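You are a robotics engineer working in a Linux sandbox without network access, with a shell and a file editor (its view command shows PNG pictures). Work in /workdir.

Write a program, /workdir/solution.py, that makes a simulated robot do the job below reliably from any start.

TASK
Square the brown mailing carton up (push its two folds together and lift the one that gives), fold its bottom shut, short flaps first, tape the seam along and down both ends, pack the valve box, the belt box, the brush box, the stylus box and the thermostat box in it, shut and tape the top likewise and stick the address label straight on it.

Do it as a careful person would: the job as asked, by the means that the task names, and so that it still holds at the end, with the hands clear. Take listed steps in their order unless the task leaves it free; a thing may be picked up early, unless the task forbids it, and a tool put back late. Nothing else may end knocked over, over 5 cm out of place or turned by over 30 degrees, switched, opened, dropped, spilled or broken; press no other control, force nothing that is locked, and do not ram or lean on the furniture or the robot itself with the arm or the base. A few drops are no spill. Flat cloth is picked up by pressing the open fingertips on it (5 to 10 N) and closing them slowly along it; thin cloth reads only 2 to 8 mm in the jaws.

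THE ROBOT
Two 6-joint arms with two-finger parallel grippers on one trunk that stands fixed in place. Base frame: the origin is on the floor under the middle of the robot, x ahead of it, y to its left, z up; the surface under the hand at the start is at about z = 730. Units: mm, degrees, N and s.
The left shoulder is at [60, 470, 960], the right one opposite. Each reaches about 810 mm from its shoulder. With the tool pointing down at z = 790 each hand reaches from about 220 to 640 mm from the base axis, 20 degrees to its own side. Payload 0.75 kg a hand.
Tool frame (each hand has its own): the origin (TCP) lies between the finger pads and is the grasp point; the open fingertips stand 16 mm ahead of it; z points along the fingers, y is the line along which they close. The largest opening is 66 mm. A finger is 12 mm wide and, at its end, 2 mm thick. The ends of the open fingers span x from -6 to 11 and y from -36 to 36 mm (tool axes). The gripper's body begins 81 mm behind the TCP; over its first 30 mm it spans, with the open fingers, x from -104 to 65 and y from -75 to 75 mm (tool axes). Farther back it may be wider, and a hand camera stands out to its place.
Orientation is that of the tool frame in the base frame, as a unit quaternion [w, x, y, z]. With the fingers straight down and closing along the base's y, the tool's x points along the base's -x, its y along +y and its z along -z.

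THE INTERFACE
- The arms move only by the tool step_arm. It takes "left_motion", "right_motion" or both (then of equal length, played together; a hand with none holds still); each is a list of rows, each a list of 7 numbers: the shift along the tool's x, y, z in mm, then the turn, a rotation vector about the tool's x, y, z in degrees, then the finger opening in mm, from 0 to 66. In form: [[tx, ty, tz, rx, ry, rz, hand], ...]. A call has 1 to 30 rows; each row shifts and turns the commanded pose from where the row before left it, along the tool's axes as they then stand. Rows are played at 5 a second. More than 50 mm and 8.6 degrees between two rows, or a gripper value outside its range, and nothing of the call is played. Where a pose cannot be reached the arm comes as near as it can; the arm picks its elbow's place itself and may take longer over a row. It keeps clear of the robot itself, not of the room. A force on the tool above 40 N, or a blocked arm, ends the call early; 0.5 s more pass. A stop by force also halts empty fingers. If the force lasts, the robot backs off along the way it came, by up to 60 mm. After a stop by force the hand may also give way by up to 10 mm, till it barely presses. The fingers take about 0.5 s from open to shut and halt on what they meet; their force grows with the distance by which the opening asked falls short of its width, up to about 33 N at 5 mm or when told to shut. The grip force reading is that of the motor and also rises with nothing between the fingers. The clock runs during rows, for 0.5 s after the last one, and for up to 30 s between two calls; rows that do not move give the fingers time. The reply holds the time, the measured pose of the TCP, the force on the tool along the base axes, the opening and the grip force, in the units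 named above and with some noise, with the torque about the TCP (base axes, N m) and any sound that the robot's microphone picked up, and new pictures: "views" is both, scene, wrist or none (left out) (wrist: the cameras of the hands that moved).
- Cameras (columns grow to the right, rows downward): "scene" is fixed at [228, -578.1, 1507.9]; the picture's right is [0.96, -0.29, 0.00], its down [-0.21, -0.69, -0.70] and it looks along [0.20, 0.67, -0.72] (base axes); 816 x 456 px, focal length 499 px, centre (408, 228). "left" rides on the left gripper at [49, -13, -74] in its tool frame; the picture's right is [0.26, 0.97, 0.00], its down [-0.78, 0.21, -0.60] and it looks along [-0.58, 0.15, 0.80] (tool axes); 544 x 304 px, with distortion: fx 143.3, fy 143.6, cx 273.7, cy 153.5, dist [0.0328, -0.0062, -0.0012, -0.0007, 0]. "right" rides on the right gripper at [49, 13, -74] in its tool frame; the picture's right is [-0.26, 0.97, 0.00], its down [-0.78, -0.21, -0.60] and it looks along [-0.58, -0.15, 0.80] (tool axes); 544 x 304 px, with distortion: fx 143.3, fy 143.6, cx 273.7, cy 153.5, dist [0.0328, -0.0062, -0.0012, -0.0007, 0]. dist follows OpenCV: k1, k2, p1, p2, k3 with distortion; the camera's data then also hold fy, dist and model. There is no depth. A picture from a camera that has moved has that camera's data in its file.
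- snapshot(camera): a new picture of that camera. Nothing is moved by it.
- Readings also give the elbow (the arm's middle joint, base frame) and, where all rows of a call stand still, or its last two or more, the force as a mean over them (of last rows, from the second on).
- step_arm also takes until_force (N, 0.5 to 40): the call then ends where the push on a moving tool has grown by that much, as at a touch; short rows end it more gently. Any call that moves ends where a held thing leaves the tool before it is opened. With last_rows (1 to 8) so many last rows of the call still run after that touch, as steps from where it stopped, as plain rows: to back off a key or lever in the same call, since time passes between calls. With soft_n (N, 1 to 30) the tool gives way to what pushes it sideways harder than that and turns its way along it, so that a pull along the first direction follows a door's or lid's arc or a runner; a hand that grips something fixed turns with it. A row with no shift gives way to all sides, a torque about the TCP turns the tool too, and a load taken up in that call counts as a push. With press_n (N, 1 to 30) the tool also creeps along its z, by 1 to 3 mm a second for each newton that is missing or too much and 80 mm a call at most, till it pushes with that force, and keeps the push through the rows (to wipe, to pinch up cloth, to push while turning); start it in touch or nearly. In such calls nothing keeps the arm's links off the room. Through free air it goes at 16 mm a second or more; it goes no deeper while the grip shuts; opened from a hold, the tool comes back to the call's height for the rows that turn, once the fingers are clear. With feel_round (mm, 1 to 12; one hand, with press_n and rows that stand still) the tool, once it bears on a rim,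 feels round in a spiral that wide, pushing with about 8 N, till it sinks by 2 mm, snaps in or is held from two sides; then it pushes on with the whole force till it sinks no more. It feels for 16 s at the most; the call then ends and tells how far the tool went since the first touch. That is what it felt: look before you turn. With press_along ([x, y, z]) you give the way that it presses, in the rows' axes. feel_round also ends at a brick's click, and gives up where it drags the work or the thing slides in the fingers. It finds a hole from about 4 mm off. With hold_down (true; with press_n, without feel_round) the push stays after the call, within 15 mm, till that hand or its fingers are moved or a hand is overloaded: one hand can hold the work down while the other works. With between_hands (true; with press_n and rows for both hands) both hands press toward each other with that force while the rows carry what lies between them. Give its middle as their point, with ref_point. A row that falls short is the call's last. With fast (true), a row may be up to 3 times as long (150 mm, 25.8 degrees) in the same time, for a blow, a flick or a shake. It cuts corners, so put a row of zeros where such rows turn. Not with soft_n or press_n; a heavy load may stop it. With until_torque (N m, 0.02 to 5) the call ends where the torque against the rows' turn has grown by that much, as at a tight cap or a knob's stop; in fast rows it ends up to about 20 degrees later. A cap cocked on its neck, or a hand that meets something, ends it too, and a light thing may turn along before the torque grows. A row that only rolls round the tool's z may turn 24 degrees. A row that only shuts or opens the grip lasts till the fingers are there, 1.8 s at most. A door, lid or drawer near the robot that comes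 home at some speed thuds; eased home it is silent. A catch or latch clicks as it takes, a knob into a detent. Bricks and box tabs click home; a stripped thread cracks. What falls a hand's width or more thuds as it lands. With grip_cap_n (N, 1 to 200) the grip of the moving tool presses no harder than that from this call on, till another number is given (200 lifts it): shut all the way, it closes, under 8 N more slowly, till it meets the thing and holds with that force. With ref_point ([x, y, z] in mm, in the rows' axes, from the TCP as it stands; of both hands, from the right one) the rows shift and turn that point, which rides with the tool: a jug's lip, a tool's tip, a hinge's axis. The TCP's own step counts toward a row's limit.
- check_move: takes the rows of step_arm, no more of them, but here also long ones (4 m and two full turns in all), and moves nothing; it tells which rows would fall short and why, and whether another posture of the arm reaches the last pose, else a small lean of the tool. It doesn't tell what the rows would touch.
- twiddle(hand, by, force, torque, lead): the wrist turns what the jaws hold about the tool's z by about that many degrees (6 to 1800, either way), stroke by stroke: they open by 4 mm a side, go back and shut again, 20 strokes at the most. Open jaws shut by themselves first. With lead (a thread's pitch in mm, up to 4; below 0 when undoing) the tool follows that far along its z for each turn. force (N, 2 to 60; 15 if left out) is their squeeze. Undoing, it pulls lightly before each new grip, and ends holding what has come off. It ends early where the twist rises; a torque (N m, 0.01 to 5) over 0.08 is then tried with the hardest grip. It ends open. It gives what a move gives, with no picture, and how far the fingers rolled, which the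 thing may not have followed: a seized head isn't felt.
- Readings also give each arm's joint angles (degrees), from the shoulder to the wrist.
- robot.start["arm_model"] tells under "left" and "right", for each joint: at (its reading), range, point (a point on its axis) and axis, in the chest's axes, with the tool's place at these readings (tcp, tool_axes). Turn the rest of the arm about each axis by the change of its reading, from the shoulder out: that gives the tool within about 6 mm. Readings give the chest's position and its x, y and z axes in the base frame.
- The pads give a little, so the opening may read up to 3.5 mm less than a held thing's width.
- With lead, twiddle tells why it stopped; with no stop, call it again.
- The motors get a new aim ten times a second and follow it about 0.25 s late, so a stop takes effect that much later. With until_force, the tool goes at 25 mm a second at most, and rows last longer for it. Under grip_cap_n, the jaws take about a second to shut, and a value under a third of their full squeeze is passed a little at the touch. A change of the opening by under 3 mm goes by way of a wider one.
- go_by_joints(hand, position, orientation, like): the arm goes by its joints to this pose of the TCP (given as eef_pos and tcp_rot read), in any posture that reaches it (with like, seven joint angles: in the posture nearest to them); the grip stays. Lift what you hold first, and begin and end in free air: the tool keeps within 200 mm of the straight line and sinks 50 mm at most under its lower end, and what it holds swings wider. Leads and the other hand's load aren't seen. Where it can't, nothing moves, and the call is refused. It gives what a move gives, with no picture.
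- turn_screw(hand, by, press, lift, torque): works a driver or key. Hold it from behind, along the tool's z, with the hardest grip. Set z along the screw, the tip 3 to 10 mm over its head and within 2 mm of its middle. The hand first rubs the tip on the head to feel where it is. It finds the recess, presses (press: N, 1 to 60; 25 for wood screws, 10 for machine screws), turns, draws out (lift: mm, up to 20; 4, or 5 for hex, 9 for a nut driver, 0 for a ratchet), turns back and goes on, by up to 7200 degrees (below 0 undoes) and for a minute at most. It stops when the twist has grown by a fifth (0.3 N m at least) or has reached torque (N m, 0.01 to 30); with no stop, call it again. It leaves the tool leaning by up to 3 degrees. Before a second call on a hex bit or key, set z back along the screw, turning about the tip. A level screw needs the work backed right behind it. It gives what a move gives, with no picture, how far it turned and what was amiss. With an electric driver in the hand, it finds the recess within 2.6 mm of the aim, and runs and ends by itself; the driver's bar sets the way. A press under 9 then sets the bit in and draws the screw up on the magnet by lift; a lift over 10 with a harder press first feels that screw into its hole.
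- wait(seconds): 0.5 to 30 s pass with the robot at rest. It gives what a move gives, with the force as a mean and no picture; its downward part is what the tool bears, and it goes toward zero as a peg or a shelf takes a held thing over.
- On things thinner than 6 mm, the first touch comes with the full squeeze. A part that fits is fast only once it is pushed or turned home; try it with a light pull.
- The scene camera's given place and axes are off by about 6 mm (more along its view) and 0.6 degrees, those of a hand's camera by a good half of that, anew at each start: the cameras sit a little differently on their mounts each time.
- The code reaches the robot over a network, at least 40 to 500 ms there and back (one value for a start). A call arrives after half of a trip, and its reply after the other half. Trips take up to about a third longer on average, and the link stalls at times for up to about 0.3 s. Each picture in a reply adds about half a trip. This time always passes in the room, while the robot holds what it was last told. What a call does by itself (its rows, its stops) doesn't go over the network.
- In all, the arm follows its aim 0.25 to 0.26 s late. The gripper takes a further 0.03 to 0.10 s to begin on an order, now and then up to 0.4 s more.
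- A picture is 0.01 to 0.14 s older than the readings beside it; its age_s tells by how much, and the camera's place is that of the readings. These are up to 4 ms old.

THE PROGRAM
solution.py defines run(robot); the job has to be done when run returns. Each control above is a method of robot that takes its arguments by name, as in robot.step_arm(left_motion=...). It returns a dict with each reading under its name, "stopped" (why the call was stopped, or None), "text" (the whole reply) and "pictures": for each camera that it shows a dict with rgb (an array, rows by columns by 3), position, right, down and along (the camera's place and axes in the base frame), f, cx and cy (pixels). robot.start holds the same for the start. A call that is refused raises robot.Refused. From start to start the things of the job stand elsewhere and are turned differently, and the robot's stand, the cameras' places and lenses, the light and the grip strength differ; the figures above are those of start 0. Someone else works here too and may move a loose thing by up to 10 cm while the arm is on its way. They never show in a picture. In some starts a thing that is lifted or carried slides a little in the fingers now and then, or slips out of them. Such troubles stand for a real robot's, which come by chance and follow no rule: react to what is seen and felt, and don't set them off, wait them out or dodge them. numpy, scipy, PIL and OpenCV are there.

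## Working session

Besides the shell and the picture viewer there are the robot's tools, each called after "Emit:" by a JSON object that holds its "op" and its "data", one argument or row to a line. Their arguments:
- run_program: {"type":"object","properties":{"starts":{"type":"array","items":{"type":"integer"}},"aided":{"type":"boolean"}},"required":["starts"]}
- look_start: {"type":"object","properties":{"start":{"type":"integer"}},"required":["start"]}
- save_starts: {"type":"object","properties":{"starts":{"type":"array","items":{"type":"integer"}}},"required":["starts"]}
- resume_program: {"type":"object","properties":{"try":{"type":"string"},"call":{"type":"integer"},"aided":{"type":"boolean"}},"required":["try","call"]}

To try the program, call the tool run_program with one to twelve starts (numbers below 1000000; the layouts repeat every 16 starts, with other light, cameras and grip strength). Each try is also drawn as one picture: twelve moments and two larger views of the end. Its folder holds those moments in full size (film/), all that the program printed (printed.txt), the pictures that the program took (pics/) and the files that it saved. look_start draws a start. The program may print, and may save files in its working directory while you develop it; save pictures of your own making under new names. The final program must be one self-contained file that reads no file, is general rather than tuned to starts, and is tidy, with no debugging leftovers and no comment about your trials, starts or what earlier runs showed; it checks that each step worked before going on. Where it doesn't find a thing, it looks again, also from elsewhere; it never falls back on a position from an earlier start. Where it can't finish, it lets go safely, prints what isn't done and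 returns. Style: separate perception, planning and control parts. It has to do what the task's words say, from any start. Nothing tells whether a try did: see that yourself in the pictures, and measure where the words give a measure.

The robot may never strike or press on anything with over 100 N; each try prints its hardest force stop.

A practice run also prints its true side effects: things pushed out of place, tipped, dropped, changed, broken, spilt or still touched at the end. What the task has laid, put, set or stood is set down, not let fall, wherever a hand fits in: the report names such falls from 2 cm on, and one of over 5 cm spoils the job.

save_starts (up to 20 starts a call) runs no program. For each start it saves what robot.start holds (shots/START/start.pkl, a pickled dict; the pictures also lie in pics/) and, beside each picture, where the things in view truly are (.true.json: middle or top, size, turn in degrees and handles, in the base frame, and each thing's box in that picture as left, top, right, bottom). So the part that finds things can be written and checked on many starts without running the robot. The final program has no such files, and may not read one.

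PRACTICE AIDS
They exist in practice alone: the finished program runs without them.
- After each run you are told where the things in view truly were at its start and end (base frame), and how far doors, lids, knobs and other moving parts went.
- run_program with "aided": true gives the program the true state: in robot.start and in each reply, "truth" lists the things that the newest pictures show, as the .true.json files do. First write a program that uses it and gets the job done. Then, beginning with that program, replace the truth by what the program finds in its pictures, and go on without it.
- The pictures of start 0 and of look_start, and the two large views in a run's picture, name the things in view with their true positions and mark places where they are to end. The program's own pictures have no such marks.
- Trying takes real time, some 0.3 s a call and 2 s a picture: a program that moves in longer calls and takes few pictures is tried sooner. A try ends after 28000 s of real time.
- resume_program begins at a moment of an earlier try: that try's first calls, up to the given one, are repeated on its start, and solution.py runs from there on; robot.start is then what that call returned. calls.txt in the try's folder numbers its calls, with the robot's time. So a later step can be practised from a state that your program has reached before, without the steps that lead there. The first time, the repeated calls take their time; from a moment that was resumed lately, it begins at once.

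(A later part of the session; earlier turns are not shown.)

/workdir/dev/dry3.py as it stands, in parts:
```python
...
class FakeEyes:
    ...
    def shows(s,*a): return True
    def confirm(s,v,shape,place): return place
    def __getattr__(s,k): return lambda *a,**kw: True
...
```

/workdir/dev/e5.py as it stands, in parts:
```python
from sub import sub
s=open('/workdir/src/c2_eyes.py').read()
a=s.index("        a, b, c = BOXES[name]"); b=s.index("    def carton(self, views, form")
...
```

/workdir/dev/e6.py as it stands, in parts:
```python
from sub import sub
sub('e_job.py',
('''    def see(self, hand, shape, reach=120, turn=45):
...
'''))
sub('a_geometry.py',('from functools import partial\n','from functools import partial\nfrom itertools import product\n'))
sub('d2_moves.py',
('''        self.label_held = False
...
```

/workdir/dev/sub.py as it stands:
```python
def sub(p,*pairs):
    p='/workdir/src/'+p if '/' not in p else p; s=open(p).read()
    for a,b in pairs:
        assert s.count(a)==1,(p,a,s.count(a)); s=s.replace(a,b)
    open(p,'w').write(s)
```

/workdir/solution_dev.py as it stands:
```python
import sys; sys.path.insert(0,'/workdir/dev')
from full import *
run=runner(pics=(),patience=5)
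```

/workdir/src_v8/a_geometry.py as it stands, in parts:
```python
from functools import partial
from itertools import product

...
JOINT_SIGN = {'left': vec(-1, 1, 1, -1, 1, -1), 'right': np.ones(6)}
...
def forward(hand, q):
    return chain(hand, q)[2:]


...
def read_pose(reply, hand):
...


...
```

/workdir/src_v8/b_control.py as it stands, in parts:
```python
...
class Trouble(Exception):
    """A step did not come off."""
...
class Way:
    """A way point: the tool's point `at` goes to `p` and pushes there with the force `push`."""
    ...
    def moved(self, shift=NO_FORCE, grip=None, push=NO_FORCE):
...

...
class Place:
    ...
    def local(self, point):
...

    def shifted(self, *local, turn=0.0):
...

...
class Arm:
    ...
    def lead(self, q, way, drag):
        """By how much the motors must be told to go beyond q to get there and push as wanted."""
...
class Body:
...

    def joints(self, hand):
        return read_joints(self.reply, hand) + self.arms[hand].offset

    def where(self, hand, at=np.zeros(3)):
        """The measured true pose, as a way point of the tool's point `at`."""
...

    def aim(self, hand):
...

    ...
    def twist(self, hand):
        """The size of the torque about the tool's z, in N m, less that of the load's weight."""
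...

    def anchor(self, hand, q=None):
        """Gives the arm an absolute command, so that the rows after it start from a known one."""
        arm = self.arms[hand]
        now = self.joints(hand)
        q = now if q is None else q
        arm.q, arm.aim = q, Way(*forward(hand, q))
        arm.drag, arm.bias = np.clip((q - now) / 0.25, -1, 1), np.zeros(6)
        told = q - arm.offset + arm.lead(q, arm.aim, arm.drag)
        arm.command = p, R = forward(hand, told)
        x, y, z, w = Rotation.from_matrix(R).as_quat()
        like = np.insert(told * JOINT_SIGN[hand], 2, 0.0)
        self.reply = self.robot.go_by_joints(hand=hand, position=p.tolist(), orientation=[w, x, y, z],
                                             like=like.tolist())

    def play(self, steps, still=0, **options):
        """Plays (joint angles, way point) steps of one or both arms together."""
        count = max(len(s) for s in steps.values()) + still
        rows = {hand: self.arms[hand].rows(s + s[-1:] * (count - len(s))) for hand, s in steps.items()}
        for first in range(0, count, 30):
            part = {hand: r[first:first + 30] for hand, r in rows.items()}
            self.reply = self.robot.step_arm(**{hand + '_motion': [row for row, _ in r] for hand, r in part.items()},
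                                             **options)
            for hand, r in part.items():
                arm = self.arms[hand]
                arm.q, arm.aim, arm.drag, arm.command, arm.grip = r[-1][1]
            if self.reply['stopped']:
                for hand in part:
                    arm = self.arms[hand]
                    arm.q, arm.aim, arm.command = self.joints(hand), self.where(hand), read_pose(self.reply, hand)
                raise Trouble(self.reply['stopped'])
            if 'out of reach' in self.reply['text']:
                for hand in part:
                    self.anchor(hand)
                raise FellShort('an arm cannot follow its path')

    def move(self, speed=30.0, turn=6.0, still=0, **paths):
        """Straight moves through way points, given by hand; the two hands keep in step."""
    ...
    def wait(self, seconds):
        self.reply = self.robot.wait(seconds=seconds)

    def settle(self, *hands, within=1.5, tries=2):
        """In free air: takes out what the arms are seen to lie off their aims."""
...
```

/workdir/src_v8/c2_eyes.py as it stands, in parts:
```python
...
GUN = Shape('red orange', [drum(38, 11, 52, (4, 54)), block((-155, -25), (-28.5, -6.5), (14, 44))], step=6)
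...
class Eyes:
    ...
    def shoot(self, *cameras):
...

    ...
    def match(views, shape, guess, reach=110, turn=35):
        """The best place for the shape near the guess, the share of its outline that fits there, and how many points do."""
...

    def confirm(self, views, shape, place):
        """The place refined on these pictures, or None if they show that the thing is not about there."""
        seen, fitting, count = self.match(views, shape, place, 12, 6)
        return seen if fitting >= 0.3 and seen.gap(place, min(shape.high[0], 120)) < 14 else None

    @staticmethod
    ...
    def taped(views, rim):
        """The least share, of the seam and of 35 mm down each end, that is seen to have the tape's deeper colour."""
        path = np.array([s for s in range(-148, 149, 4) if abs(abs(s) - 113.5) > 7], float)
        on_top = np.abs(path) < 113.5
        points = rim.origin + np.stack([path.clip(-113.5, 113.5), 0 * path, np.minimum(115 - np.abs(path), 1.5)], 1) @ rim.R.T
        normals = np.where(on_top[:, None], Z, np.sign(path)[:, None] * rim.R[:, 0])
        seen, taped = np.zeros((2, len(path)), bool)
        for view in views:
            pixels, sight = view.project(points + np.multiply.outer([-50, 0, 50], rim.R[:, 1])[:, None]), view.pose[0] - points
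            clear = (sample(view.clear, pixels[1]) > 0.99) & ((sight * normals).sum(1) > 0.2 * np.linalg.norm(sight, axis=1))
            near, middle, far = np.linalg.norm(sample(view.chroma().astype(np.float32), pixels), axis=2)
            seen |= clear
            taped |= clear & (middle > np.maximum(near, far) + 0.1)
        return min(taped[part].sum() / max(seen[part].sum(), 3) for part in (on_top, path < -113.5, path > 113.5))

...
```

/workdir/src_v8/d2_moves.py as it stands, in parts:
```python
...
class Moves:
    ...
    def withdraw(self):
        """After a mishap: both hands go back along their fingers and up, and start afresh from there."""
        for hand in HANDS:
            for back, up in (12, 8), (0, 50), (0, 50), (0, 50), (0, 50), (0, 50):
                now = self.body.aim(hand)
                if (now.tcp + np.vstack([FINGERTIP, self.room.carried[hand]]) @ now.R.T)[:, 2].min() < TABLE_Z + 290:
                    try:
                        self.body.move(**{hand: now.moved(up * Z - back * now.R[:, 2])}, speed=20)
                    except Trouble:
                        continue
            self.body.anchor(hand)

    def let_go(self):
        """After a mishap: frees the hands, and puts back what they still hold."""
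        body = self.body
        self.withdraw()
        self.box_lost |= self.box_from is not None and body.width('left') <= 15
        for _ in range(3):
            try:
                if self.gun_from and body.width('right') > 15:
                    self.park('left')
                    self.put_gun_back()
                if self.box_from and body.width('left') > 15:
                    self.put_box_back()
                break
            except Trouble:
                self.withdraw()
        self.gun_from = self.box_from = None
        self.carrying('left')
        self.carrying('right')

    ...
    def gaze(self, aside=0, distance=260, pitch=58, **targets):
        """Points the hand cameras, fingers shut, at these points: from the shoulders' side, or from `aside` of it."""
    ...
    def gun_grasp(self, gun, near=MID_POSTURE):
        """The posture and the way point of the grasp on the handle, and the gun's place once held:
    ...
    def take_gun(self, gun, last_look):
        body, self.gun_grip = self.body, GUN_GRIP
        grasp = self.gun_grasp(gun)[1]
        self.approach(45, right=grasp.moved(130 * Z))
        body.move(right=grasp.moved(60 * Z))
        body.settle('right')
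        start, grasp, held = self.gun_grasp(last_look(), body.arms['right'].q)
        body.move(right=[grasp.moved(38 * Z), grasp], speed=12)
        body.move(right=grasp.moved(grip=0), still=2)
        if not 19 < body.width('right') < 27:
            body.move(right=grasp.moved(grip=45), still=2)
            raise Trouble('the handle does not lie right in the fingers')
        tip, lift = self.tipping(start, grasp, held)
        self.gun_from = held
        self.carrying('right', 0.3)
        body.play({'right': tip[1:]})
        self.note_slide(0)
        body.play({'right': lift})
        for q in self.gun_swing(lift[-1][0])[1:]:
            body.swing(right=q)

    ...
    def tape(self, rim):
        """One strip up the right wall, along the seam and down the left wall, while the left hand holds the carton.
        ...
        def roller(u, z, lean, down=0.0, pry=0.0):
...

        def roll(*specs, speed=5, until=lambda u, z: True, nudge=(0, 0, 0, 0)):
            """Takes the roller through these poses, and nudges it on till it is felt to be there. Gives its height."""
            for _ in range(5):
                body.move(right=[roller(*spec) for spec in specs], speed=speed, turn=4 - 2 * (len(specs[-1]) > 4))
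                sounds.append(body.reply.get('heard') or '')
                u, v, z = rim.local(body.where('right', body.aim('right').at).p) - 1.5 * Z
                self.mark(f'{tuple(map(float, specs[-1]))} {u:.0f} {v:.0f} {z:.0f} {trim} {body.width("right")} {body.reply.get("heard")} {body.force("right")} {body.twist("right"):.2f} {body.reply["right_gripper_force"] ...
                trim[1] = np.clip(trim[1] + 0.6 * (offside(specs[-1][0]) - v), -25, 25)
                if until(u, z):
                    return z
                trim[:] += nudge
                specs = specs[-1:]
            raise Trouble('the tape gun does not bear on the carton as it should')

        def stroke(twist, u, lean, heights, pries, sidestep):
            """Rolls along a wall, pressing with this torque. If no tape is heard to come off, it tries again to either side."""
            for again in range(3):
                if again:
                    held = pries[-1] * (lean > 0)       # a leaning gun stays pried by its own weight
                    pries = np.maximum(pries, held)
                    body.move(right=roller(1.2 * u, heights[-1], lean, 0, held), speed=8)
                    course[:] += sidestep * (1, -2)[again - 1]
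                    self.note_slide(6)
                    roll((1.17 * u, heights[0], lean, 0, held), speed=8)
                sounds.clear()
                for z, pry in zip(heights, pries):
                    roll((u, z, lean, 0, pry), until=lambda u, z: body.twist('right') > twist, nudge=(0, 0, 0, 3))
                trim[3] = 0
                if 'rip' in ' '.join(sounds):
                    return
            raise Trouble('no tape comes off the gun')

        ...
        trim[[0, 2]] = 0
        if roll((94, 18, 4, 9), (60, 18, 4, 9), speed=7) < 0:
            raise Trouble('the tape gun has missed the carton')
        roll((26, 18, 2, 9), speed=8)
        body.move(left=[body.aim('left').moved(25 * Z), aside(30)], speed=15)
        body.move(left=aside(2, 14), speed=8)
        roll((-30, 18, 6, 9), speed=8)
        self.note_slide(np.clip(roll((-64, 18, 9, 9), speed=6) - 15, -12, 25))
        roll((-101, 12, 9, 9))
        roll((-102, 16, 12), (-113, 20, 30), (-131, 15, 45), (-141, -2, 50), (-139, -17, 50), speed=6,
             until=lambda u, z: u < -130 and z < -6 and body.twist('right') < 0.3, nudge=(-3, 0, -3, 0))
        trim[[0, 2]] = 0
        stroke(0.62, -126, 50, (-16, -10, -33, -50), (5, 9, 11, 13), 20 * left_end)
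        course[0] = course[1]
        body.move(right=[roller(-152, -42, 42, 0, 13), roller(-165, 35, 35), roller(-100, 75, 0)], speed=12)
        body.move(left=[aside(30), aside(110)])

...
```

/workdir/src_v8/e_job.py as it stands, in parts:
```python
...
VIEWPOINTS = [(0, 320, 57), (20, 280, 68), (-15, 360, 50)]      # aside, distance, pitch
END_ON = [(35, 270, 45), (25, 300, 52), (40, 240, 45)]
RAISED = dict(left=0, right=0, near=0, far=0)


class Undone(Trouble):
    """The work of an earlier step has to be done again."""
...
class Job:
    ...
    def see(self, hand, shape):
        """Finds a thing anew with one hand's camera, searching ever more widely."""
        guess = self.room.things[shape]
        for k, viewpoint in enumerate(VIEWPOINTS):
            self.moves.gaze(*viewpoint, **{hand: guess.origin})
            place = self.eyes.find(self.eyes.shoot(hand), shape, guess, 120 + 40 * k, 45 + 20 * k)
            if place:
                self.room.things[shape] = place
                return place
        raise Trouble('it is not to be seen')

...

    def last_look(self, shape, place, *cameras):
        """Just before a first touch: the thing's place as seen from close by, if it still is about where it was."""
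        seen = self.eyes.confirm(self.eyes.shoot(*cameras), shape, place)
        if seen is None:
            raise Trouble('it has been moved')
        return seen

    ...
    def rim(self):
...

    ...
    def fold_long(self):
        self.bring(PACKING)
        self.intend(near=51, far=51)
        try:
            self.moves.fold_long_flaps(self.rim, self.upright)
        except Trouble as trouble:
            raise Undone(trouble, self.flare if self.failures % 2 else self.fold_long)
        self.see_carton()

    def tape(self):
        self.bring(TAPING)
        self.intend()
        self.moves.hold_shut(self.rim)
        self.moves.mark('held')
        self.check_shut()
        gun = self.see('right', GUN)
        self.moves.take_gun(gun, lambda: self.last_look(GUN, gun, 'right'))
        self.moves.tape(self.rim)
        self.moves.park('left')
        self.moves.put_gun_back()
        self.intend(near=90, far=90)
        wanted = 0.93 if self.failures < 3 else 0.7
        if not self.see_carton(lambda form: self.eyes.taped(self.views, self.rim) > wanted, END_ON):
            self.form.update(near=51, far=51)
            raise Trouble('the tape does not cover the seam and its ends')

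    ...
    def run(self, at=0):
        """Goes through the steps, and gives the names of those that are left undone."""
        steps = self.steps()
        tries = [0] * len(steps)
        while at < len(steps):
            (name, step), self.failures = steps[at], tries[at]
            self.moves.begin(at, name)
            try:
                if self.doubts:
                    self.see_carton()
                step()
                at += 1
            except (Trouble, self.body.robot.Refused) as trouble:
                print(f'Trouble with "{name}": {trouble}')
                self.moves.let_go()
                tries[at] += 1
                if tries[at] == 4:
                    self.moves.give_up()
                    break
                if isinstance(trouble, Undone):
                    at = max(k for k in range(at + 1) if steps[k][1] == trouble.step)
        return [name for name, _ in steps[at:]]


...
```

View /workdir/runs/077_start75/film.png

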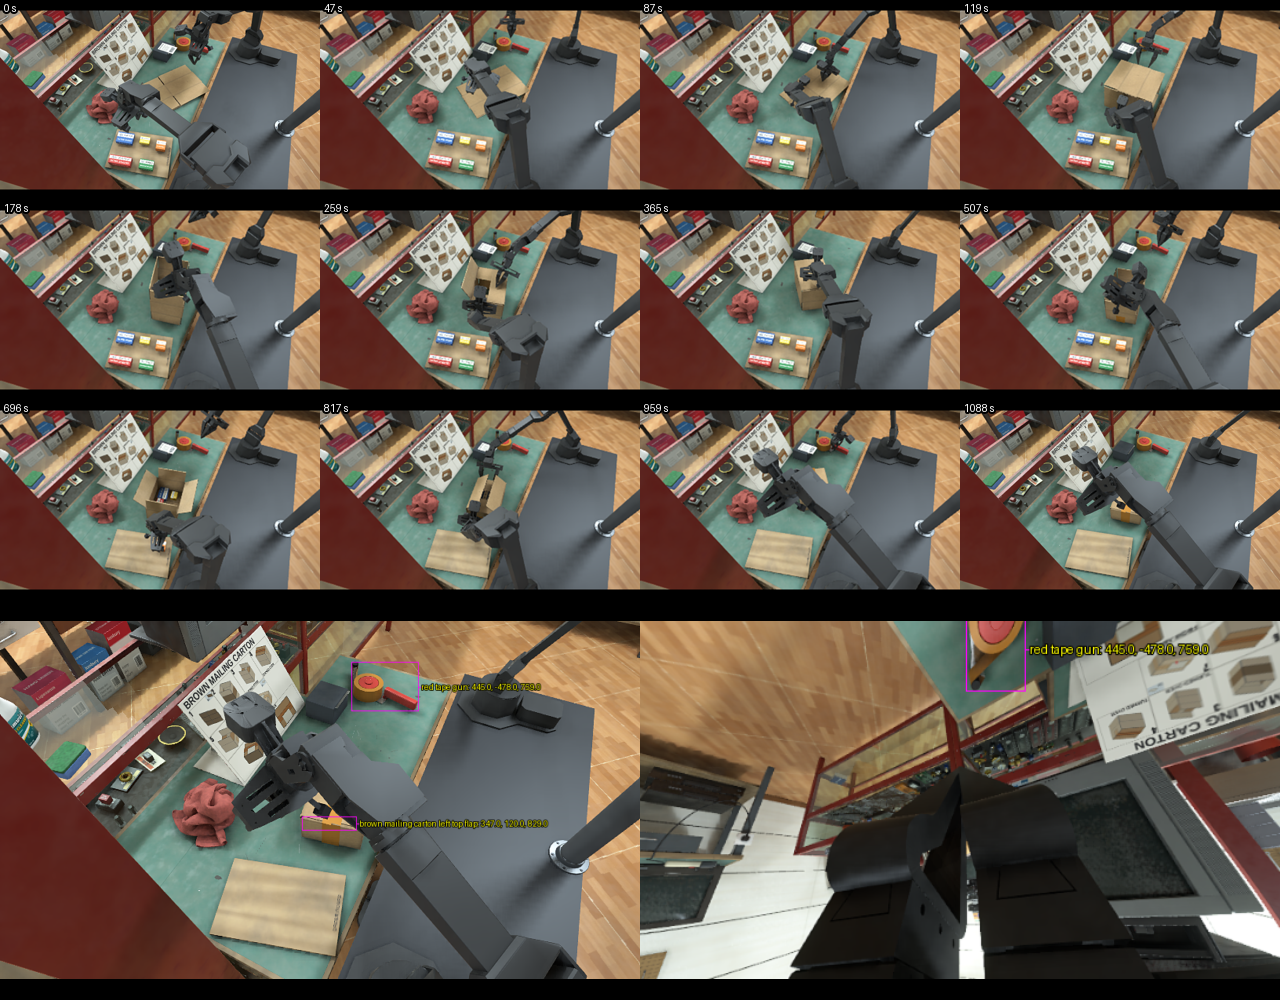

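```bash
cd /workdir/dev; cp -r ../src ../src_v8 2>/dev/null; cat > ed1.py <<'E'
from sub import sub
sub('b_control.py',
('''        arm = self.arms[hand]
        now = self.joints(hand)
        q = now if q is None else q
        arm.q, arm.aim = q, Way(*forward(hand, q))
        arm.drag, arm.bias = np.clip((q - now) / 0.25, -1, 1), np.zeros(6)
        told = q - arm.offset + arm.lead(q, arm.aim, arm.drag)
        arm.command = p, R = forward(hand, told)
        x, y, z, w = Rotation.from_matrix(R).as_quat()
        like = np.insert(told * JOINT_SIGN[hand], 2, 0.0)
        self.reply = self.robot.go_by_joints(hand=hand, position=p.tolist(), orientation=[w, x, y, z],
                                             like=like.tolist())
''','''        arm, now = self.arms[hand], self.joints(hand)
        q = now if q is None else q
        aim, drag, arm.bias = Way(*forward(hand, q)), np.clip((q - now) / 0.25, -1, 1), np.zeros(6)
        told = q - arm.offset + arm.lead(q, aim, drag)
        p, R = forward(hand, told)
        x, y, z, w = Rotation.from_matrix(R).as_quat()
        like = np.insert(told * JOINT_SIGN[hand], 2, 0.0)
        self.call('go_by_joints', hand=hand, position=p.tolist(), orientation=[w, x, y, z], like=like.tolist())
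        arm.q, arm.aim, arm.drag, arm.command = q, aim, drag, (p, R)
'''),
('''    def joints(self, hand):
''','''    def call(self, control, **arguments):
        try:
            self.reply = getattr(self.robot, control)(**arguments)
        except self.robot.Refused as refusal:
            raise Trouble(refusal)

    def joints(self, hand):
'''),
('''            self.reply = self.robot.step_arm(**{hand + '_motion': [row for row, _ in r] for hand, r in part.items()},
                                             **options)
            for hand, r in part.items():
                arm = self.arms[hand]
                arm.q, arm.aim, arm.drag, arm.command, arm.grip = r[-1][1]
            if self.reply['stopped']:
                for hand in part:
                    arm = self.arms[hand]
                    arm.q, arm.aim, arm.command = self.joints(hand), self.where(hand), read_pose(self.reply, hand)
                raise Trouble(self.reply['stopped'])
            if 'out of reach' in self.reply['text']:
                for hand in part:
''','''            self.call('step_arm', **{hand + '_motion': [row for row, _ in r] for hand, r in part.items()})
            short = 'out of reach' in self.reply['text']
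            for hand, r in part.items():
                arm = self.arms[hand]
                arm.q, arm.aim, arm.drag, arm.command, arm.grip = r[-1][1]
                if self.reply['stopped'] or short:
                    arm.q, arm.aim, arm.command = self.joints(hand), self.where(hand), read_pose(self.reply, hand)
            if self.reply['stopped']:
                raise Trouble(self.reply['stopped'])
            if short:
                for hand in part:
'''),
('def play(self, steps, still=0, **options):','def play(self, steps, still=0):'),
('''        self.reply = self.robot.wait(seconds=seconds)''','''        self.call('wait', seconds=seconds)'''))
sub('a_geometry.py',('from functools import partial\n','from contextlib import suppress\nfrom functools import partial\n'))
sub('d2_moves.py',
('''                    try:
                        self.body.move(**{hand: now.moved(up * Z - back * now.R[:, 2])}, speed=20)
                    except Trouble:
                        continue
            self.body.anchor(hand)
''','''                    with suppress(Trouble):
                        self.body.move(**{hand: now.moved(up * Z - back * now.R[:, 2])}, speed=20)
            with suppress(Trouble):
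                self.body.anchor(hand)
'''),
('''        body.move(right=grasp.moved(60 * Z))
        body.settle('right')
        start, grasp, held = self.gun_grasp(last_look(), body.arms['right'].q)
''','''        for _ in range(3):
            body.move(right=grasp.moved(60 * Z))
            body.settle('right')
            before, gun = gun, last_look(gun)
            start, grasp, held = self.gun_grasp(gun, body.arms['right'].q)
            if gun.gap(before) < 12:
                break
'''),
('''        def roll(*specs, speed=5, until=lambda u, z: True, nudge=(0, 0, 0, 0)):
            """Takes the roller through these poses, and nudges it on till it is felt to be there. Gives its height."""
''','''        def felt():
            return rim.local(body.where('right', body.aim('right').at).p) - 1.5 * Z

        def roll(*specs, speed=5, until=lambda u, z: True, nudge=(0, 0, 0, 0)):
            """Takes the roller through these poses, and nudges it on till it is felt to be there. Gives its height."""
'''),
('''                u, v, z = rim.local(body.where('right', body.aim('right').at).p) - 1.5 * Z
''','''                u, v, z = felt()
'''),
('''nudge=(0, 0, 0, 3))
                trim[3] = 0
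''','''nudge=(0, 0, 0, 3))
                    if lean:        # as far as the roller seems to lie within the wall, it has swung down in the jaws
                        trim[2] = np.clip(felt()[0] + 130, 0, 22)
                trim[2:] = 0
'''),
('''        roll((-101, 12, 9, 9))
        roll((-102, 16, 12), (-113, 20, 30), (-131, 15, 45), (-141, -2, 50), (-139, -17, 50), speed=6,
             until=lambda u, z: u < -130 and z < -6 and body.twist('right') < 0.3, nudge=(-3, 0, -3, 0))
        trim[[0, 2]] = 0
        stroke(0.62, -126, 50, (-16, -10, -33, -50), (5, 9, 11, 13), 20 * left_end)
''','''        roll((-110, 12, 9, 9))
        roll((-107, 16, 12), (-116, 20, 30), (-131, 15, 45), (-141, 0, 50), (-139, -13, 50), speed=6,
             until=lambda u, z: u < -130 and z < -2 and body.twist('right') < 0.3, nudge=(-3, 0, -3, 0))
        trim[[0, 2]] = 0
        stroke(0.62, -126, 50, (-12, -8, -45, -66), (5, 9, 11, 13), 20 * left_end)
'''),
('''body.move(right=roller(1.2 * u, heights[-1], lean, 0, held), speed=8)''','''body.move(right=roller(1.2 * u, max(heights[-1], -50), lean, 0, held), speed=8)'''))
sub('c2_eyes.py',
('''    def confirm(self, views, shape, place):
        """The place refined on these pictures, or None if they show that the thing is not about there."""
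        seen, fitting, count = self.match(views, shape, place, 12, 6)
        return seen if fitting >= 0.3 and seen.gap(place, min(shape.high[0], 120)) < 14 else None
''','''    def confirm(self, views, shape, place, within):
        """The place refined on these pictures, or None if they show that the thing is not about there."""
        seen, fitting, count = self.match(views, shape, place, within - 2, within / 2.4)
        gap = seen.gap(place, min(shape.high[0], 120))
        return seen if gap < within and fitting >= (0.3 if gap < 14 else 0.5) else None
'''),
('abs(abs(s) - 113.5) > 7]','abs(abs(s) - 113.5) > 4]'),
('np.maximum(near, far) + 0.1)','np.maximum(near, far) + 0.06)'))
sub('e_job.py',
('''        for k, viewpoint in enumerate(VIEWPOINTS):
            self.moves.gaze(*viewpoint, **{hand: guess.origin})
''','''        for k, viewpoint in enumerate(np.roll(VIEWPOINTS, -self.failures, axis=0)):
            self.moves.gaze(*viewpoint, **{hand: guess.origin})
'''),
('''    def last_look(self, shape, place, *cameras):''','''    def last_look(self, shape, place, *cameras, within=14):'''),
('''self.eyes.shoot(*cameras), shape, place)''','''self.eyes.shoot(*cameras), shape, place, within)'''),
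('''        gun = self.see('right', GUN)
        self.moves.take_gun(gun, lambda: self.last_look(GUN, gun, 'right'))
        self.moves.tape(self.rim)
''','''        self.moves.take_gun(self.see('right', GUN), lambda place: self.last_look(GUN, place, 'right', within=36))
        sidestep, wanted = TAPE_PASSES[self.failures]
        self.moves.tape(self.rim.shifted(0, sidestep, 0))
'''),
('''        wanted = 0.93 if self.failures < 3 else 0.7
''',''),
('''RAISED = dict(left=0, right=0, near=0, far=0)
''','''RAISED = dict(left=0, right=0, near=0, far=0)
TRIES = 6
TAPE_PASSES = [(0, 0.96), (0, 0.96), (-6, 0.93), (6, 0.93), (-10, 0.85), (10, 0.85)]      # mm off the seam, least share to be taped
'''),
('except (Trouble, self.body.robot.Refused) as trouble:','except Trouble as trouble:'),
('if tries[at] == 4:','if tries[at] == TRIES:'))
E
PYTHONPATH=/workdir/dev python3 ed1.py; sed -i 's/def confirm(s,v,shape,place): return place/def confirm(s,v,shape,place,w): return place/' dry3.py; NOISE=1 python3 dry3.py 0 4 7 | head -40; grep -n "options" ../src/b_control.py; python3 build.py /tmp/s.py
```

```text
time 836.4999999999993
spread_long_bo flare_long_flaps~ hands 0=24 4=24 7=24
spread_long_to flare_long_flaps~ hands 0=24 4=24 7=24
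tape_top stroke r:slab 0=10 7=12
square_carton_ square_up r:handle 4=7 7=7
stick_label_on carry~ r:q3 7=37
stick_label_on carry r:q3 7=37
1957 lines, longest 132
```

```bash
cd /workdir; cp solution.py solution_v8.py; cp solution_dev.py solution.py
```

```text
(no output)
```

Emit:
{"op": "run_program", "data": {
  "starts": [65,67,71,76],
  "aided": true
}}

```text
start 65: the program ran to its end; ended at 1550 s after 847 calls; force stops 0; side effects: order front top is still touched; order gun is still touched; picture: runs/079_start65/film.png
truly, at the start (base frame, mm): valve box middle [419.0, 458.0, 758.0], turned 91.0 degrees; brown mailing carton inside top [432.0, 97.0, 813.0], turned -97.0 degrees; belt box middle [535.0, 471.0, 751.0], turned 91.0 degrees; brush box middle [426.0, 335.0, 753.0], turned 91.0 degrees; stylus box middle [542.0, 371.0, 750.0], turned 91.0 degrees; thermostat box middle [529.0, 287.0, 755.0], turned 91.0 degrees; address label middle [659.0, -230.0, 805.0], turned -90.0 degrees; brown mailing carton back bottom flap middle [367.0, -56.0, 741.0], turned to 0.0 degrees (shut 90.0, open 0.0); brown mailing carton front bottom flap middle [386.0, 103.0, 732.0], turned to 0.0 degrees (shut 90.0, open 0.0); brown mailing carton back wall middle [457.0, -67.0, 741.0], turned to 178.0 degrees (shut 90.0, open 0.0); brown mailing carton left bottom flap middle [393.0, 132.0, 738.0], turned to 0.0 degrees (shut 90.0, open 0.0); order board middle [487.0, 382.0, 734.0], turned 1.0 degrees; brown mailing carton left wall middle [480.0, 121.0, 738.0], turned to 2.0 degrees (shut 90.0, open 0.0); brown mailing carton back top flap middle [548.0, -78.0, 741.0], turned to 0.0 degrees (shut 90.0, open 0.0); brown mailing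 carton left top flap middle [567.0, 111.0, 738.0], turned to 0.0 degrees (shut 90.0, open 0.0); brown mailing carton front top flap middle [567.0, 81.0, 732.0], turned to 0.0 degrees (shut 90.0, open 0.0)
truly, at the end (base frame, mm): brown mailing carton middle [476.0, 2.0, 782.0], turned -59.0 degrees; address label middle [659.0, -230.0, 805.0], turned -90.0 degrees; brown mailing carton front top flap middle [442.0, -19.0, 833.0], turned to 90.3 degrees (shut 90.0, open 0.0); brown mailing carton left top flap middle [372.0, 19.0, 829.0], turned to 90.0 degrees (shut 90.0, open 0.0); red tape gun middle [323.0, 111.0, 986.0], turned -61.0 degrees; brown mailing carton back top flap middle [374.0, -66.0, 833.0], turned to 90.2 degrees (shut 90.0, open 0.0); brown mailing carton left wall middle [350.0, 53.0, 782.0], turned to 87.8 degrees (shut 90.0, open 0.0); brown mailing carton right top flap middle [443.0, -105.0, 829.0], turned to 90.0 degrees (shut 90.0, open 0.0); brown mailing carton back wall middle [339.0, -87.0, 782.0], turned to 92.2 degrees (shut 90.0, open 0.0); brown mailing carton right wall middle [465.0, -139.0, 782.0], turned to 87.8 degrees (shut 90.0, open 0.0); label feeder middle [685.0, -230.0, 767.0], turned -90.0 degrees; order board middle [487.0, 382.0, 734.0], turned 1.0 degrees; carton leaflet middle [858.0, -47.0, 863.0], turned -91.0 degrees
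truly, parts that move: brown mailing carton back bottom flap turns from 90 (shut) to 0 (open) degrees: 0 at the start, -55.6 to 90.5 on the way, 90 at the end; brown mailing carton front bottom flap turns from 90 (shut) to 0 (open) degrees: 0 at the start, -42.5 to 91 on the way, 90 at the end; brown mailing carton back wall turns from 90 (shut) to 0 (open) degrees: 178 at the start, 45 to 178 on the way, 92.2 at the end; brown mailing carton left bottom flap turns from 90 (shut) to 0 (open) degrees: 0 at the start, 0 to 158.1 on the way, 89.7 at the end; brown mailing carton left wall turns from 90 (shut) to 0 (open) degrees: 2 at the start, 2 to 112 on the way, 87.8 at the end; brown mailing carton back top flap turns from 90 (shut) to 0 (open) degrees: 0 at the start, -92.8 to 90.3 on the way, 90.2 at the end; brown mailing carton left top flap turns from 90 (shut) to 0 (open) degrees: 0 at the start, 0 to 130.7 on the way, 90 at the end; brown mailing carton front top flap turns from 90 (shut) to 0 (open) degrees: 0 at the start, -84.1 to 90.3 on the way, 90.3 at the end
trouble 223 the tape does not cover the seam and its ends
trouble 286 the tape gun does not bear on the carton as it should
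trouble 364 the tape gun does not bear on the carton as it should
trouble 679 the tape gun does not bear on the carton as it should
trouble 762 the tape gun does not bear on the carton as it should
trouble 846 the tape gun does not bear on the carton as it should

start 67: the program ran to its end; ended at 1471 s after 691 calls; force stops 0; side effects: none; picture: runs/079_start67/film.png
truly, at the start (base frame, mm): brown mailing carton middle [374.0, -16.0, 732.0], turned -67.0 degrees; valve box middle [319.0, 286.0, 758.0], turned -175.0 degrees; brown mailing carton inside top [333.0, -34.0, 813.0], turned -67.0 degrees; belt box middle [299.0, 400.0, 751.0], turned -175.0 degrees; brush box middle [441.0, 300.0, 753.0], turned -175.0 degrees; stylus box middle [398.0, 414.0, 750.0], turned -175.0 degrees; thermostat box middle [483.0, 406.0, 755.0], turned -175.0 degrees; address label middle [550.0, -310.0, 805.0], turned -97.0 degrees; order board middle [391.0, 358.0, 734.0], turned 95.0 degrees; brown mailing carton left bottom flap middle [282.0, -23.0, 738.0], turned to 0.0 degrees (shut 90.0, open 0.0); brown mailing carton front bottom flap middle [290.0, -52.0, 732.0], turned to 0.0 degrees (shut 90.0, open 0.0); brown mailing carton left wall middle [362.0, 11.0, 738.0], turned to 2.0 degrees (shut 90.0, open 0.0); brown mailing carton back bottom flap middle [353.0, -199.0, 741.0], turned to 0.0 degrees (shut 90.0, open 0.0); brown mailing carton back wall middle [437.0, -163.0, 741.0], turned to 178.0 degrees (shut 90.0, open 0.0); brown mailing carton left top flap middle [442.0, 46.0, 738.0], turned to 0.0 degrees (shut 90.0, open 0.0); brown mailing carton front top flap middle [458.0, 20.0, 732.0], turned to 0.0 degrees (shut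 90.0, open 0.0)
truly, at the end (base frame, mm): brown mailing carton middle [443.0, 74.0, 782.0], turned -83.0 degrees; address label middle [321.0, 49.0, 835.0], turned 8.0 degrees; brown mailing carton left top flap middle [355.0, 131.0, 829.0], turned to 89.9 degrees (shut 90.0, open 0.0); brown mailing carton left wall middle [348.0, 171.0, 782.0], turned to 87.7 degrees (shut 90.0, open 0.0); order board middle [391.0, 358.0, 734.0], turned 95.0 degrees
truly, parts that move: brown mailing carton left bottom flap turns from 90 (shut) to 0 (open) degrees: 0 at the start, 0 to 157.3 on the way, 89.8 at the end; brown mailing carton front bottom flap turns from 90 (shut) to 0 (open) degrees: 0 at the start, -54.6 to 90.6 on the way, 90 at the end; brown mailing carton left wall turns from 90 (shut) to 0 (open) degrees: 2 at the start, 2 to 110.5 on the way, 87.7 at the end; brown mailing carton back bottom flap turns from 90 (shut) to 0 (open) degrees: 0 at the start, -60.1 to 90.4 on the way, 90 at the end; brown mailing carton back wall turns from 90 (shut) to 0 (open) degrees: 178 at the start, 45 to 178 on the way, 92.3 at the end; brown mailing carton left top flap turns from 90 (shut) to 0 (open) degrees: 0 at the start, 0 to 130.8 on the way, 89.9 at the end; brown mailing carton front top flap turns from 90 (shut) to 0 (open) degrees: 0 at the start, -92.3 to 90.3 on the way, 90.2 at the end; brown mailing carton back top flap turns from 90 (shut) to 0 (open) degrees: 0 at the start, -90.2 to 90.3 on the way, 90.2 at the end
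trouble 205 the tape gun does not bear on the carton as it should
trouble 536 the tape gun does not bear on the carton as it should
UNDONE 0

start 71: the program ran to its end; ended at 464 s after 262 calls; force stops 0; side effects: none; picture: runs/079_start71/film.png
truly, at the start (base frame, mm): valve box middle [430.0, 458.0, 758.0], turned 98.0 degrees; brown mailing carton inside top [445.0, 105.0, 813.0], turned -90.0 degrees; belt box middle [543.0, 484.0, 751.0], turned 98.0 degrees; brush box middle [451.0, 337.0, 753.0], turned 98.0 degrees; stylus box middle [562.0, 386.0, 750.0], turned 98.0 degrees; thermostat box middle [559.0, 300.0, 755.0], turned 98.0 degrees; address label middle [659.0, -230.0, 805.0], turned -90.0 degrees; brown mailing carton back bottom flap middle [399.0, -55.0, 741.0], turned to 0.0 degrees (shut 90.0, open 0.0); brown mailing carton right bottom flap middle [403.0, -85.0, 735.0], turned to -0.0 degrees (shut 90.0, open 0.0); brown mailing carton front bottom flap middle [399.0, 105.0, 732.0], turned to 0.0 degrees (shut 90.0, open 0.0); brown mailing carton left bottom flap middle [403.0, 135.0, 738.0], turned to 0.0 degrees (shut 90.0, open 0.0); brown mailing carton back wall middle [490.0, -55.0, 741.0], turned to 178.0 degrees (shut 90.0, open 0.0); brown mailing carton right wall middle [490.0, -85.0, 735.0], turned to 2.0 degrees (shut 90.0, open 0.0); brown mailing carton left wall middle [490.0, 135.0, 738.0], turned to 2.0 degrees (shut 90.0, open 0.0); brown mailing carton back top flap middle [581.0, -55.0, 741.0], turned to 0.0 degrees (shut 90.0, open 0.0); brown mailing carton right top flap middle [577.0, -85.0, 735.0], turned to -0.0 degrees (shut 90.0, open 0.0)
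truly, at the end (base frame, mm): brown mailing carton middle [359.0, -103.0, 861.0], turned -47.0 degrees; valve box middle [430.0, 458.0, 758.0], turned 98.0 degrees; brown mailing carton inside top [419.0, -48.0, 906.0], turned -47.0 degrees; belt box middle [543.0, 484.0, 751.0], turned 98.0 degrees; brush box middle [451.0, 337.0, 753.0], turned 98.0 degrees; stylus box middle [562.0, 386.0, 750.0], turned 98.0 degrees; thermostat box middle [559.0, 300.0, 755.0], turned 98.0 degrees; address label middle [659.0, -230.0, 805.0], turned -90.0 degrees; brown mailing carton front bottom flap middle [389.0, -76.0, 912.0], turned to 90.4 degrees (shut 90.0, open 0.0); brown mailing carton right bottom flap middle [471.0, -102.0, 907.0], turned to 92.4 degrees (shut 90.0, open 0.0); brown mailing carton left bottom flap middle [372.0, 1.0, 905.0], turned to 95.0 degrees (shut 90.0, open 0.0); brown mailing carton left wall middle [346.0, 32.0, 861.0], turned to 87.6 degrees (shut 90.0, open 0.0); brown mailing carton back bottom flap middle [454.0, -25.0, 912.0], turned to 90.3 degrees (shut 90.0, open 0.0); brown mailing carton right wall middle [497.0, -132.0, 861.0], turned to 87.6 degrees (shut 90.0, open 0.0); brown mailing carton back wall middle [484.0, 3.0, 861.0], turned to 92.4 degrees (shut 90.0, open 0.0); brown mailing carton front top flap middle [359.0, -103.0, 770.0], turned to 0.3 degrees (shut 90.0, open 0.0)
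truly, parts that move: brown mailing carton back bottom flap turns from 90 (shut) to 0 (open) degrees: 0 at the start, -52 to 90.7 on the way, 90.3 at the end; brown mailing carton right bottom flap turns from 90 (shut) to 0 (open) degrees: -0 at the start, -0 to 152.7 on the way, 92.4 at the end; brown mailing carton front bottom flap turns from 90 (shut) to 0 (open) degrees: 0 at the start, -47.3 to 91.2 on the way, 90.4 at the end; brown mailing carton left bottom flap turns from 90 (shut) to 0 (open) degrees: 0 at the start, 0 to 156.8 on the way, 95 at the end; brown mailing carton back wall turns from 90 (shut) to 0 (open) degrees: 178 at the start, 45 to 178 on the way, 92.4 at the end; brown mailing carton right wall turns from 90 (shut) to 0 (open) degrees: 2 at the start, 2 to 135 on the way, 87.6 at the end; brown mailing carton left wall turns from 90 (shut) to 0 (open) degrees: 2 at the start, 2 to 109.4 on the way, 87.6 at the end; brown mailing carton back top flap turns from 90 (shut) to 0 (open) degrees: 0 at the start, -4 to 0.9 on the way, -2.1 at the end
trouble 207 the tape gun does not bear on the carton as it should
trouble 233 the right hand cannot reach [ 522. -163.  980.]
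trouble 240 the right hand cannot reach [ 521. -163.  980.]
trouble 247 the right hand cannot reach [ 521. -164.  980.]
trouble 254 the right hand cannot reach [ 520. -164.  980.]
trouble 261 the right hand cannot reach [ 521. -163.  980.]

start 76: the program ran to its end; ended at 1391 s after 605 calls; force stops 0; side effects: none; picture: runs/079_start76/film.png
truly, at the start (base frame, mm): brown mailing carton middle [310.0, 18.0, 732.0], turned -94.0 degrees; valve box middle [422.0, 444.0, 758.0], turned 11.0 degrees; brown mailing carton inside top [266.0, 21.0, 813.0], turned -94.0 degrees; belt box middle [453.0, 332.0, 751.0], turned 11.0 degrees; brush box middle [302.0, 418.0, 753.0], turned 11.0 degrees; stylus box middle [356.0, 309.0, 750.0], turned 11.0 degrees; thermostat box middle [270.0, 308.0, 755.0], turned 11.0 degrees; address label middle [492.0, -262.0, 805.0], turned -95.0 degrees; order board middle [358.0, 365.0, 734.0], turned -79.0 degrees; brown mailing carton left wall middle [312.0, 48.0, 738.0], turned to 2.0 degrees (shut 90.0, open 0.0); brown mailing carton back wall middle [300.0, -141.0, 741.0], turned to 178.0 degrees (shut 90.0, open 0.0); brown mailing carton left bottom flap middle [225.0, 54.0, 738.0], turned to 0.0 degrees (shut 90.0, open 0.0); brown mailing carton front bottom flap middle [219.0, 24.0, 732.0], turned to 0.0 degrees (shut 90.0, open 0.0); brown mailing carton back bottom flap middle [208.0, -135.0, 741.0], turned to 0.0 degrees (shut 90.0, open 0.0); brown mailing carton left top flap middle [399.0, 43.0, 738.0], turned to 0.0 degrees (shut 90.0, open 0.0); brown mailing carton front top flap middle [401.0, 12.0, 732.0], turned to 0.0 degrees (shut 90.0, open 0.0)
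truly, at the end (base frame, mm): address label middle [299.0, 71.0, 835.0], turned -1.0 degrees; brown mailing carton left top flap middle [344.0, 143.0, 829.0], turned to 89.9 degrees (shut 90.0, open 0.0); red tape gun middle [371.0, -445.0, 759.0], turned -5.0 degrees; brown mailing carton left wall middle [343.0, 183.0, 782.0], turned to 87.7 degrees (shut 90.0, open 0.0)
truly, parts that move: brown mailing carton left wall turns from 90 (shut) to 0 (open) degrees: 2 at the start, 2 to 110.5 on the way, 87.7 at the end; brown mailing carton back wall turns from 90 (shut) to 0 (open) degrees: 178 at the start, 45 to 178 on the way, 92.3 at the end; brown mailing carton left bottom flap turns from 90 (shut) to 0 (open) degrees: 0 at the start, 0 to 157.7 on the way, 89.8 at the end; brown mailing carton front bottom flap turns from 90 (shut) to 0 (open) degrees: 0 at the start, -55.6 to 90.6 on the way, 90.1 at the end; brown mailing carton back bottom flap turns from 90 (shut) to 0 (open) degrees: 0 at the start, -56.7 to 90.4 on the way, 90 at the end; brown mailing carton left top flap turns from 90 (shut) to 0 (open) degrees: 0 at the start, 0 to 130.8 on the way, 89.9 at the end; brown mailing carton front top flap turns from 90 (shut) to 0 (open) degrees: 0 at the start, -92.2 to 90.3 on the way, 90.2 at the end; brown mailing carton back top flap turns from 90 (shut) to 0 (open) degrees: 0 at the start, -90.2 to 90.3 on the way, 90.2 at the end
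trouble 441 the tape gun does not bear on the carton as it should
UNDONE 0
```

```bash
cd /workdir; cp solution_v8.py solution.py; ls -la --time-style=full-iso runs/079*/dev.txt runs/079*/ck_0.pkl; ls runs | tail -6; uptime; cd dev; python3 gv.py 079 | cut -c1-520
```

```text
-rw-r--r-- 1 agent agent  8294 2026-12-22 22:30:08.815846131 +0000 runs/079_start65/ck_0.pkl
-rw-r--r-- 1 agent agent 27403 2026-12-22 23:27:02.716347572 +0000 runs/079_start65/dev.txt
-rw-r--r-- 1 agent agent  8148 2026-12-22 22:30:06.153243005 +0000 runs/079_start67/ck_0.pkl
-rw-r--r-- 1 agent agent 18501 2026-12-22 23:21:52.072365030 +0000 runs/079_start67/dev.txt
-rw-r--r-- 1 agent agent  8362 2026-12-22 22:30:04.047442684 +0000 runs/079_start71/ck_0.pkl
-rw-r--r-- 1 agent agent  7567 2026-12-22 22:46:09.784457730 +0000 runs/079_start71/dev.txt
-rw-r--r-- 1 agent agent  8163 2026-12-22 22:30:06.151584073 +0000 runs/079_start76/ck_0.pkl
-rw-r--r-- 1 agent agent 15894 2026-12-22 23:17:37.752372944 +0000 runs/079_start76/dev.txt
077_start76
077_start79
079_start65
079_start67
079_start71
079_start76
 23:29:30 up 11:17,  0 users,  load average: 0.22, 0.08, 0.03
079 65 196 taped 0.93 
   127,-2,-58/2 128,-0,-59/2 129,2,-58/2 129,1,-57/2 127,1,-39/0R 129,-1,-18/-0R 126,16,12/-4R 127,16,18/-3 96,7,19/2 73,-6,13/5RR 41,-8,13/3R -17,-7,14/7RR -47,-10,14/10R -107,-69,8/9R -136,7,-10/50 -127,-8,-33/45 -125,-6,-34/44 -127,-6,-35/44 -126,-10,-6/47SR -125,-10,-28/48R -125,-10,-50/49R
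079 65 286 Trouble with " 
   130,-1,-49/2 128,-3,-49/1R 128,-3,-51/1 130,-3,-52/2 129,-1,-29/1R 129,-2,-8/-0R 130,10,20/-3 95,4,22/2 68,-5,14/4RR 36,-7,14/3R -24,-5,14/6RR -59,-2,13/8R -123,0,-1/7R -142,27,-3/48 -143,23,-8/49 -123,17,-18/47 -123,19,-20/46 -122,18,-20/46 -123,18,-21/46 -97,22,17/52 -88,20,24/55 -80,18,32/58 -72,16,43/61S -66,14,50/64
079 65 364 Trouble with " 
   128,-4,-55/2 128,-4,-56/2 128,-2,-56/3 130,-4,-57/3 128,-5,-56/1 128,-5,-36/0R 127,-6,-14/-1R 126,4,13/-3 94,-2,15/3 71,-9,14/6RR 36,-15,14/4R -24,-19,14/7R -57,-17,14/10 -103,-28,14/10S -141,-15,-8/50 -124,-20,-23/48 -127,-21,-26/46 -126,-20,-26/46 -125,-21,-25/47 -104,-19,17/53 -88,-17,24/57 -79,-21,30/60 -72,-22,42/64 -69,-23,47/66
079 65 434 taped 1.00 
   131,19,-55/2 130,17,-56/1 130,16,-34/1R 131,15,-14/2R 128,19,20/-3 93,14,19/2 72,6,14/5RR 37,3,14/3R -20,0,14/7RR -55,4,14/9R -107,1,13/9RR -140,6,-9/50 -125,5,-28/47 -126,4,-29/46 -123,4,-6/47 -123,2,-26/48R -123,3,-46/50R
079 65 679 Trouble with " 
   129,5,-56/2 128,5,-55/2 127,7,-54/2R 128,8,-55/2 126,7,-36/0SR 127,7,-15/-0R 126,14,15/-3 94,8,16/2 70,-2,13/5RR 36,-5,14/3R -22,-9,14/6RR -52,-13,15/10R -100,-12,15/10RR -137,-4,-10/50 -128,-6,-31/45R -128,-6,-31/45S -126,-4,-26/46 -127,-3,-26/45R -126,-5,-2/48R -62,-8,16/65R -57,-16,17/69S -51,-20,24/72 -48,-17,32/74 -44,-24,42/78
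079 65 762 Trouble with " 
   128,9,-50/2RSR 127,11,-51/2 128,13,-52/2 128,13,-52/2 126,11,-29/0SR 128,11,-8/0R 126,10,23/-3 93,3,23/2 66,-9,14/4RR 32,-8,14/3R -27,-4,14/6R -59,-6,14/9R -106,-1,14/9R -143,4,-5/49 -141,5,-6/50 -126,-0,-24/47R -126,0,-24/46 -126,1,-25/46 -122,-0,7/48R -102,5,17/51R -91,0,21/55 -84,-1,27/58 -76,-2,36/61S
079 65 846 Trouble with " 
   128,2,-48/2R 129,5,-48/2 127,7,-47/2 127,7,-47/2 128,3,-29/1R 128,2,-7/-0R 139,8,22/-0 101,3,24/3 67,-10,14/4RR 34,-10,14/2 -28,-13,14/5 -62,-12,14/8S -123,-12,-1/6 -143,24,-2/48 -146,20,-4/48 -147,18,-6/48 -125,9,-18/47 -125,7,-18/46 -126,4,-20/46R -117,4,12/49RR -94,6,23/53 -84,5,27/57 -77,2,37/60 -72,1,46/63S
079 67 205 Trouble with " 
   128,-2,-53/1 128,-2,-54/1 128,-2,-55/1 129,-1,-37/2R 128,-2,-13/0R 128,18,15/-2 99,12,17/3 73,5,14/6R 37,-3,14/4R -24,-10,13/6RR -56,-9,14/9R -114,-9,9/9R -141,21,-7/49 -122,13,-20/49 -124,16,-21/48 -123,17,-21/48 -125,17,-22/47 -115,16,12/51 -95,20,22/54 -85,18,25/58 -77,17,36/62S -71,15,44/64
079 67 278 taped 1.00 
   129,4,-56/1 129,4,-57/1 129,4,-57/1 129,3,-36/1R 129,4,-16/-0R 133,25,14/-2 100,19,15/2 75,20,14/5 43,15,14/4 -16,7,14/7SR -51,-6,14/10R -98,-0,15/10RR -137,7,-6/50 -123,10,-27/46 -123,10,-29/46 -125,11,-6/45 -123,11,-28/46R -123,8,-51/48R
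079 67 536 Trouble with " 
   128,-11,-57/1R 128,-10,-60/1 128,-8,-38/0SR 129,-8,-20/0R 129,4,12/-4 100,-2,15/2 77,-6,13/5RR 39,-14,14/2R -22,-17,14/5 -53,-20,14/9 -98,-26,14/10S -135,-8,-9/50 -126,-12,-25/46 -124,-15,3/46 -117,-13,13/49R -92,-10,20/52 -85,-17,21/56S -77,-17,32/60
079 67 614 taped 1.00 
   128,4,-55/2 128,8,-54/1 128,8,-54/1R 128,7,-56/1 127,6,-37/1SR 127,8,-16/-1R 128,20,13/-2 95,12,15/2 68,-0,14/4RR 33,-4,14/2R -24,-8,14/6RR -53,-8,14/10R -101,-10,14/10RR -140,-4,-9/50 -127,-5,-28/46 -126,-2,-28/46 -127,1,-28/46R -126,-1,-4/47R -127,-1,-31/48R -127,2,-50/49RSR
079 71 207 Trouble with " 
   128,-8,-45/-3R 127,-9,-27/-2R 127,-9,-6/-2R 131,2,26/-3 100,-1,26/2 74,3,14/5RR 38,6,15/3R -23,10,15/6RR -53,8,14/9R -101,13,14/9RR -135,19,-2/51 -136,19,-9/50 -125,8,-9/51R -123,9,0/50 -120,6,8/55R -119,0,8/58 -119,2,8/59 -115,-3,10/71 -86,-9,17/76 -70,-12,16/78S -69,-17,20/81 -66,-18,29/85
079 76 198 taped 1.00 
   129,-5,-54/0R 128,-2,-55/-0 129,-3,-55/1 128,-2,-56/-0 128,-3,-33/-1R 128,-3,-12/-3R 134,11,18/-3 102,4,19/3 77,-9,14/5RR 43,-9,13/3R -16,-8,14/7RR -51,-5,14/9R -95,-1,14/10RR -132,4,-4/51 -125,7,-26/45 -124,7,-4/45 -122,7,4/46R -126,3,-27/47R -125,3,-29/47 -123,6,-50/49R
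079 76 441 Trouble with " 
   129,0,-49/0R 129,0,-50/0 128,1,-51/0SR 127,2,-31/-0SR 128,3,-11/-1R 132,6,21/-3 97,2,22/1 70,-4,14/3RR 35,-7,14/2R -22,-7,15/4RR -54,-6,14/8R -101,-4,14/8RR -134,1,-6/49 -126,-6,-28/45 -126,-3,-28/45 -125,-5,-26/45R -126,-1,-2/45R -122,-2,6/54R -121,-2,7/55 -121,-0,6/55 -122,-9,7/68 -122,-7,7/69 -120,-6,8/70 -123,-2,6/70 -63,6,18/78S
079 76 528 taped 1.00 
   128,2,-50/-0R 128,2,-51/-0SR 126,3,-52/-1 126,3,-31/-1SR 128,6,-11/-1R 144,16,18/-0 111,8,19/5 75,-2,14/4RR 42,-4,14/3R -17,-3,14/6RR -49,-3,14/9R -97,2,14/9RR -134,4,-9/49 -126,-1,-30/45R -125,-9,-7/45R -126,-7,-31/45RS -126,-7,-57/45RSR
```

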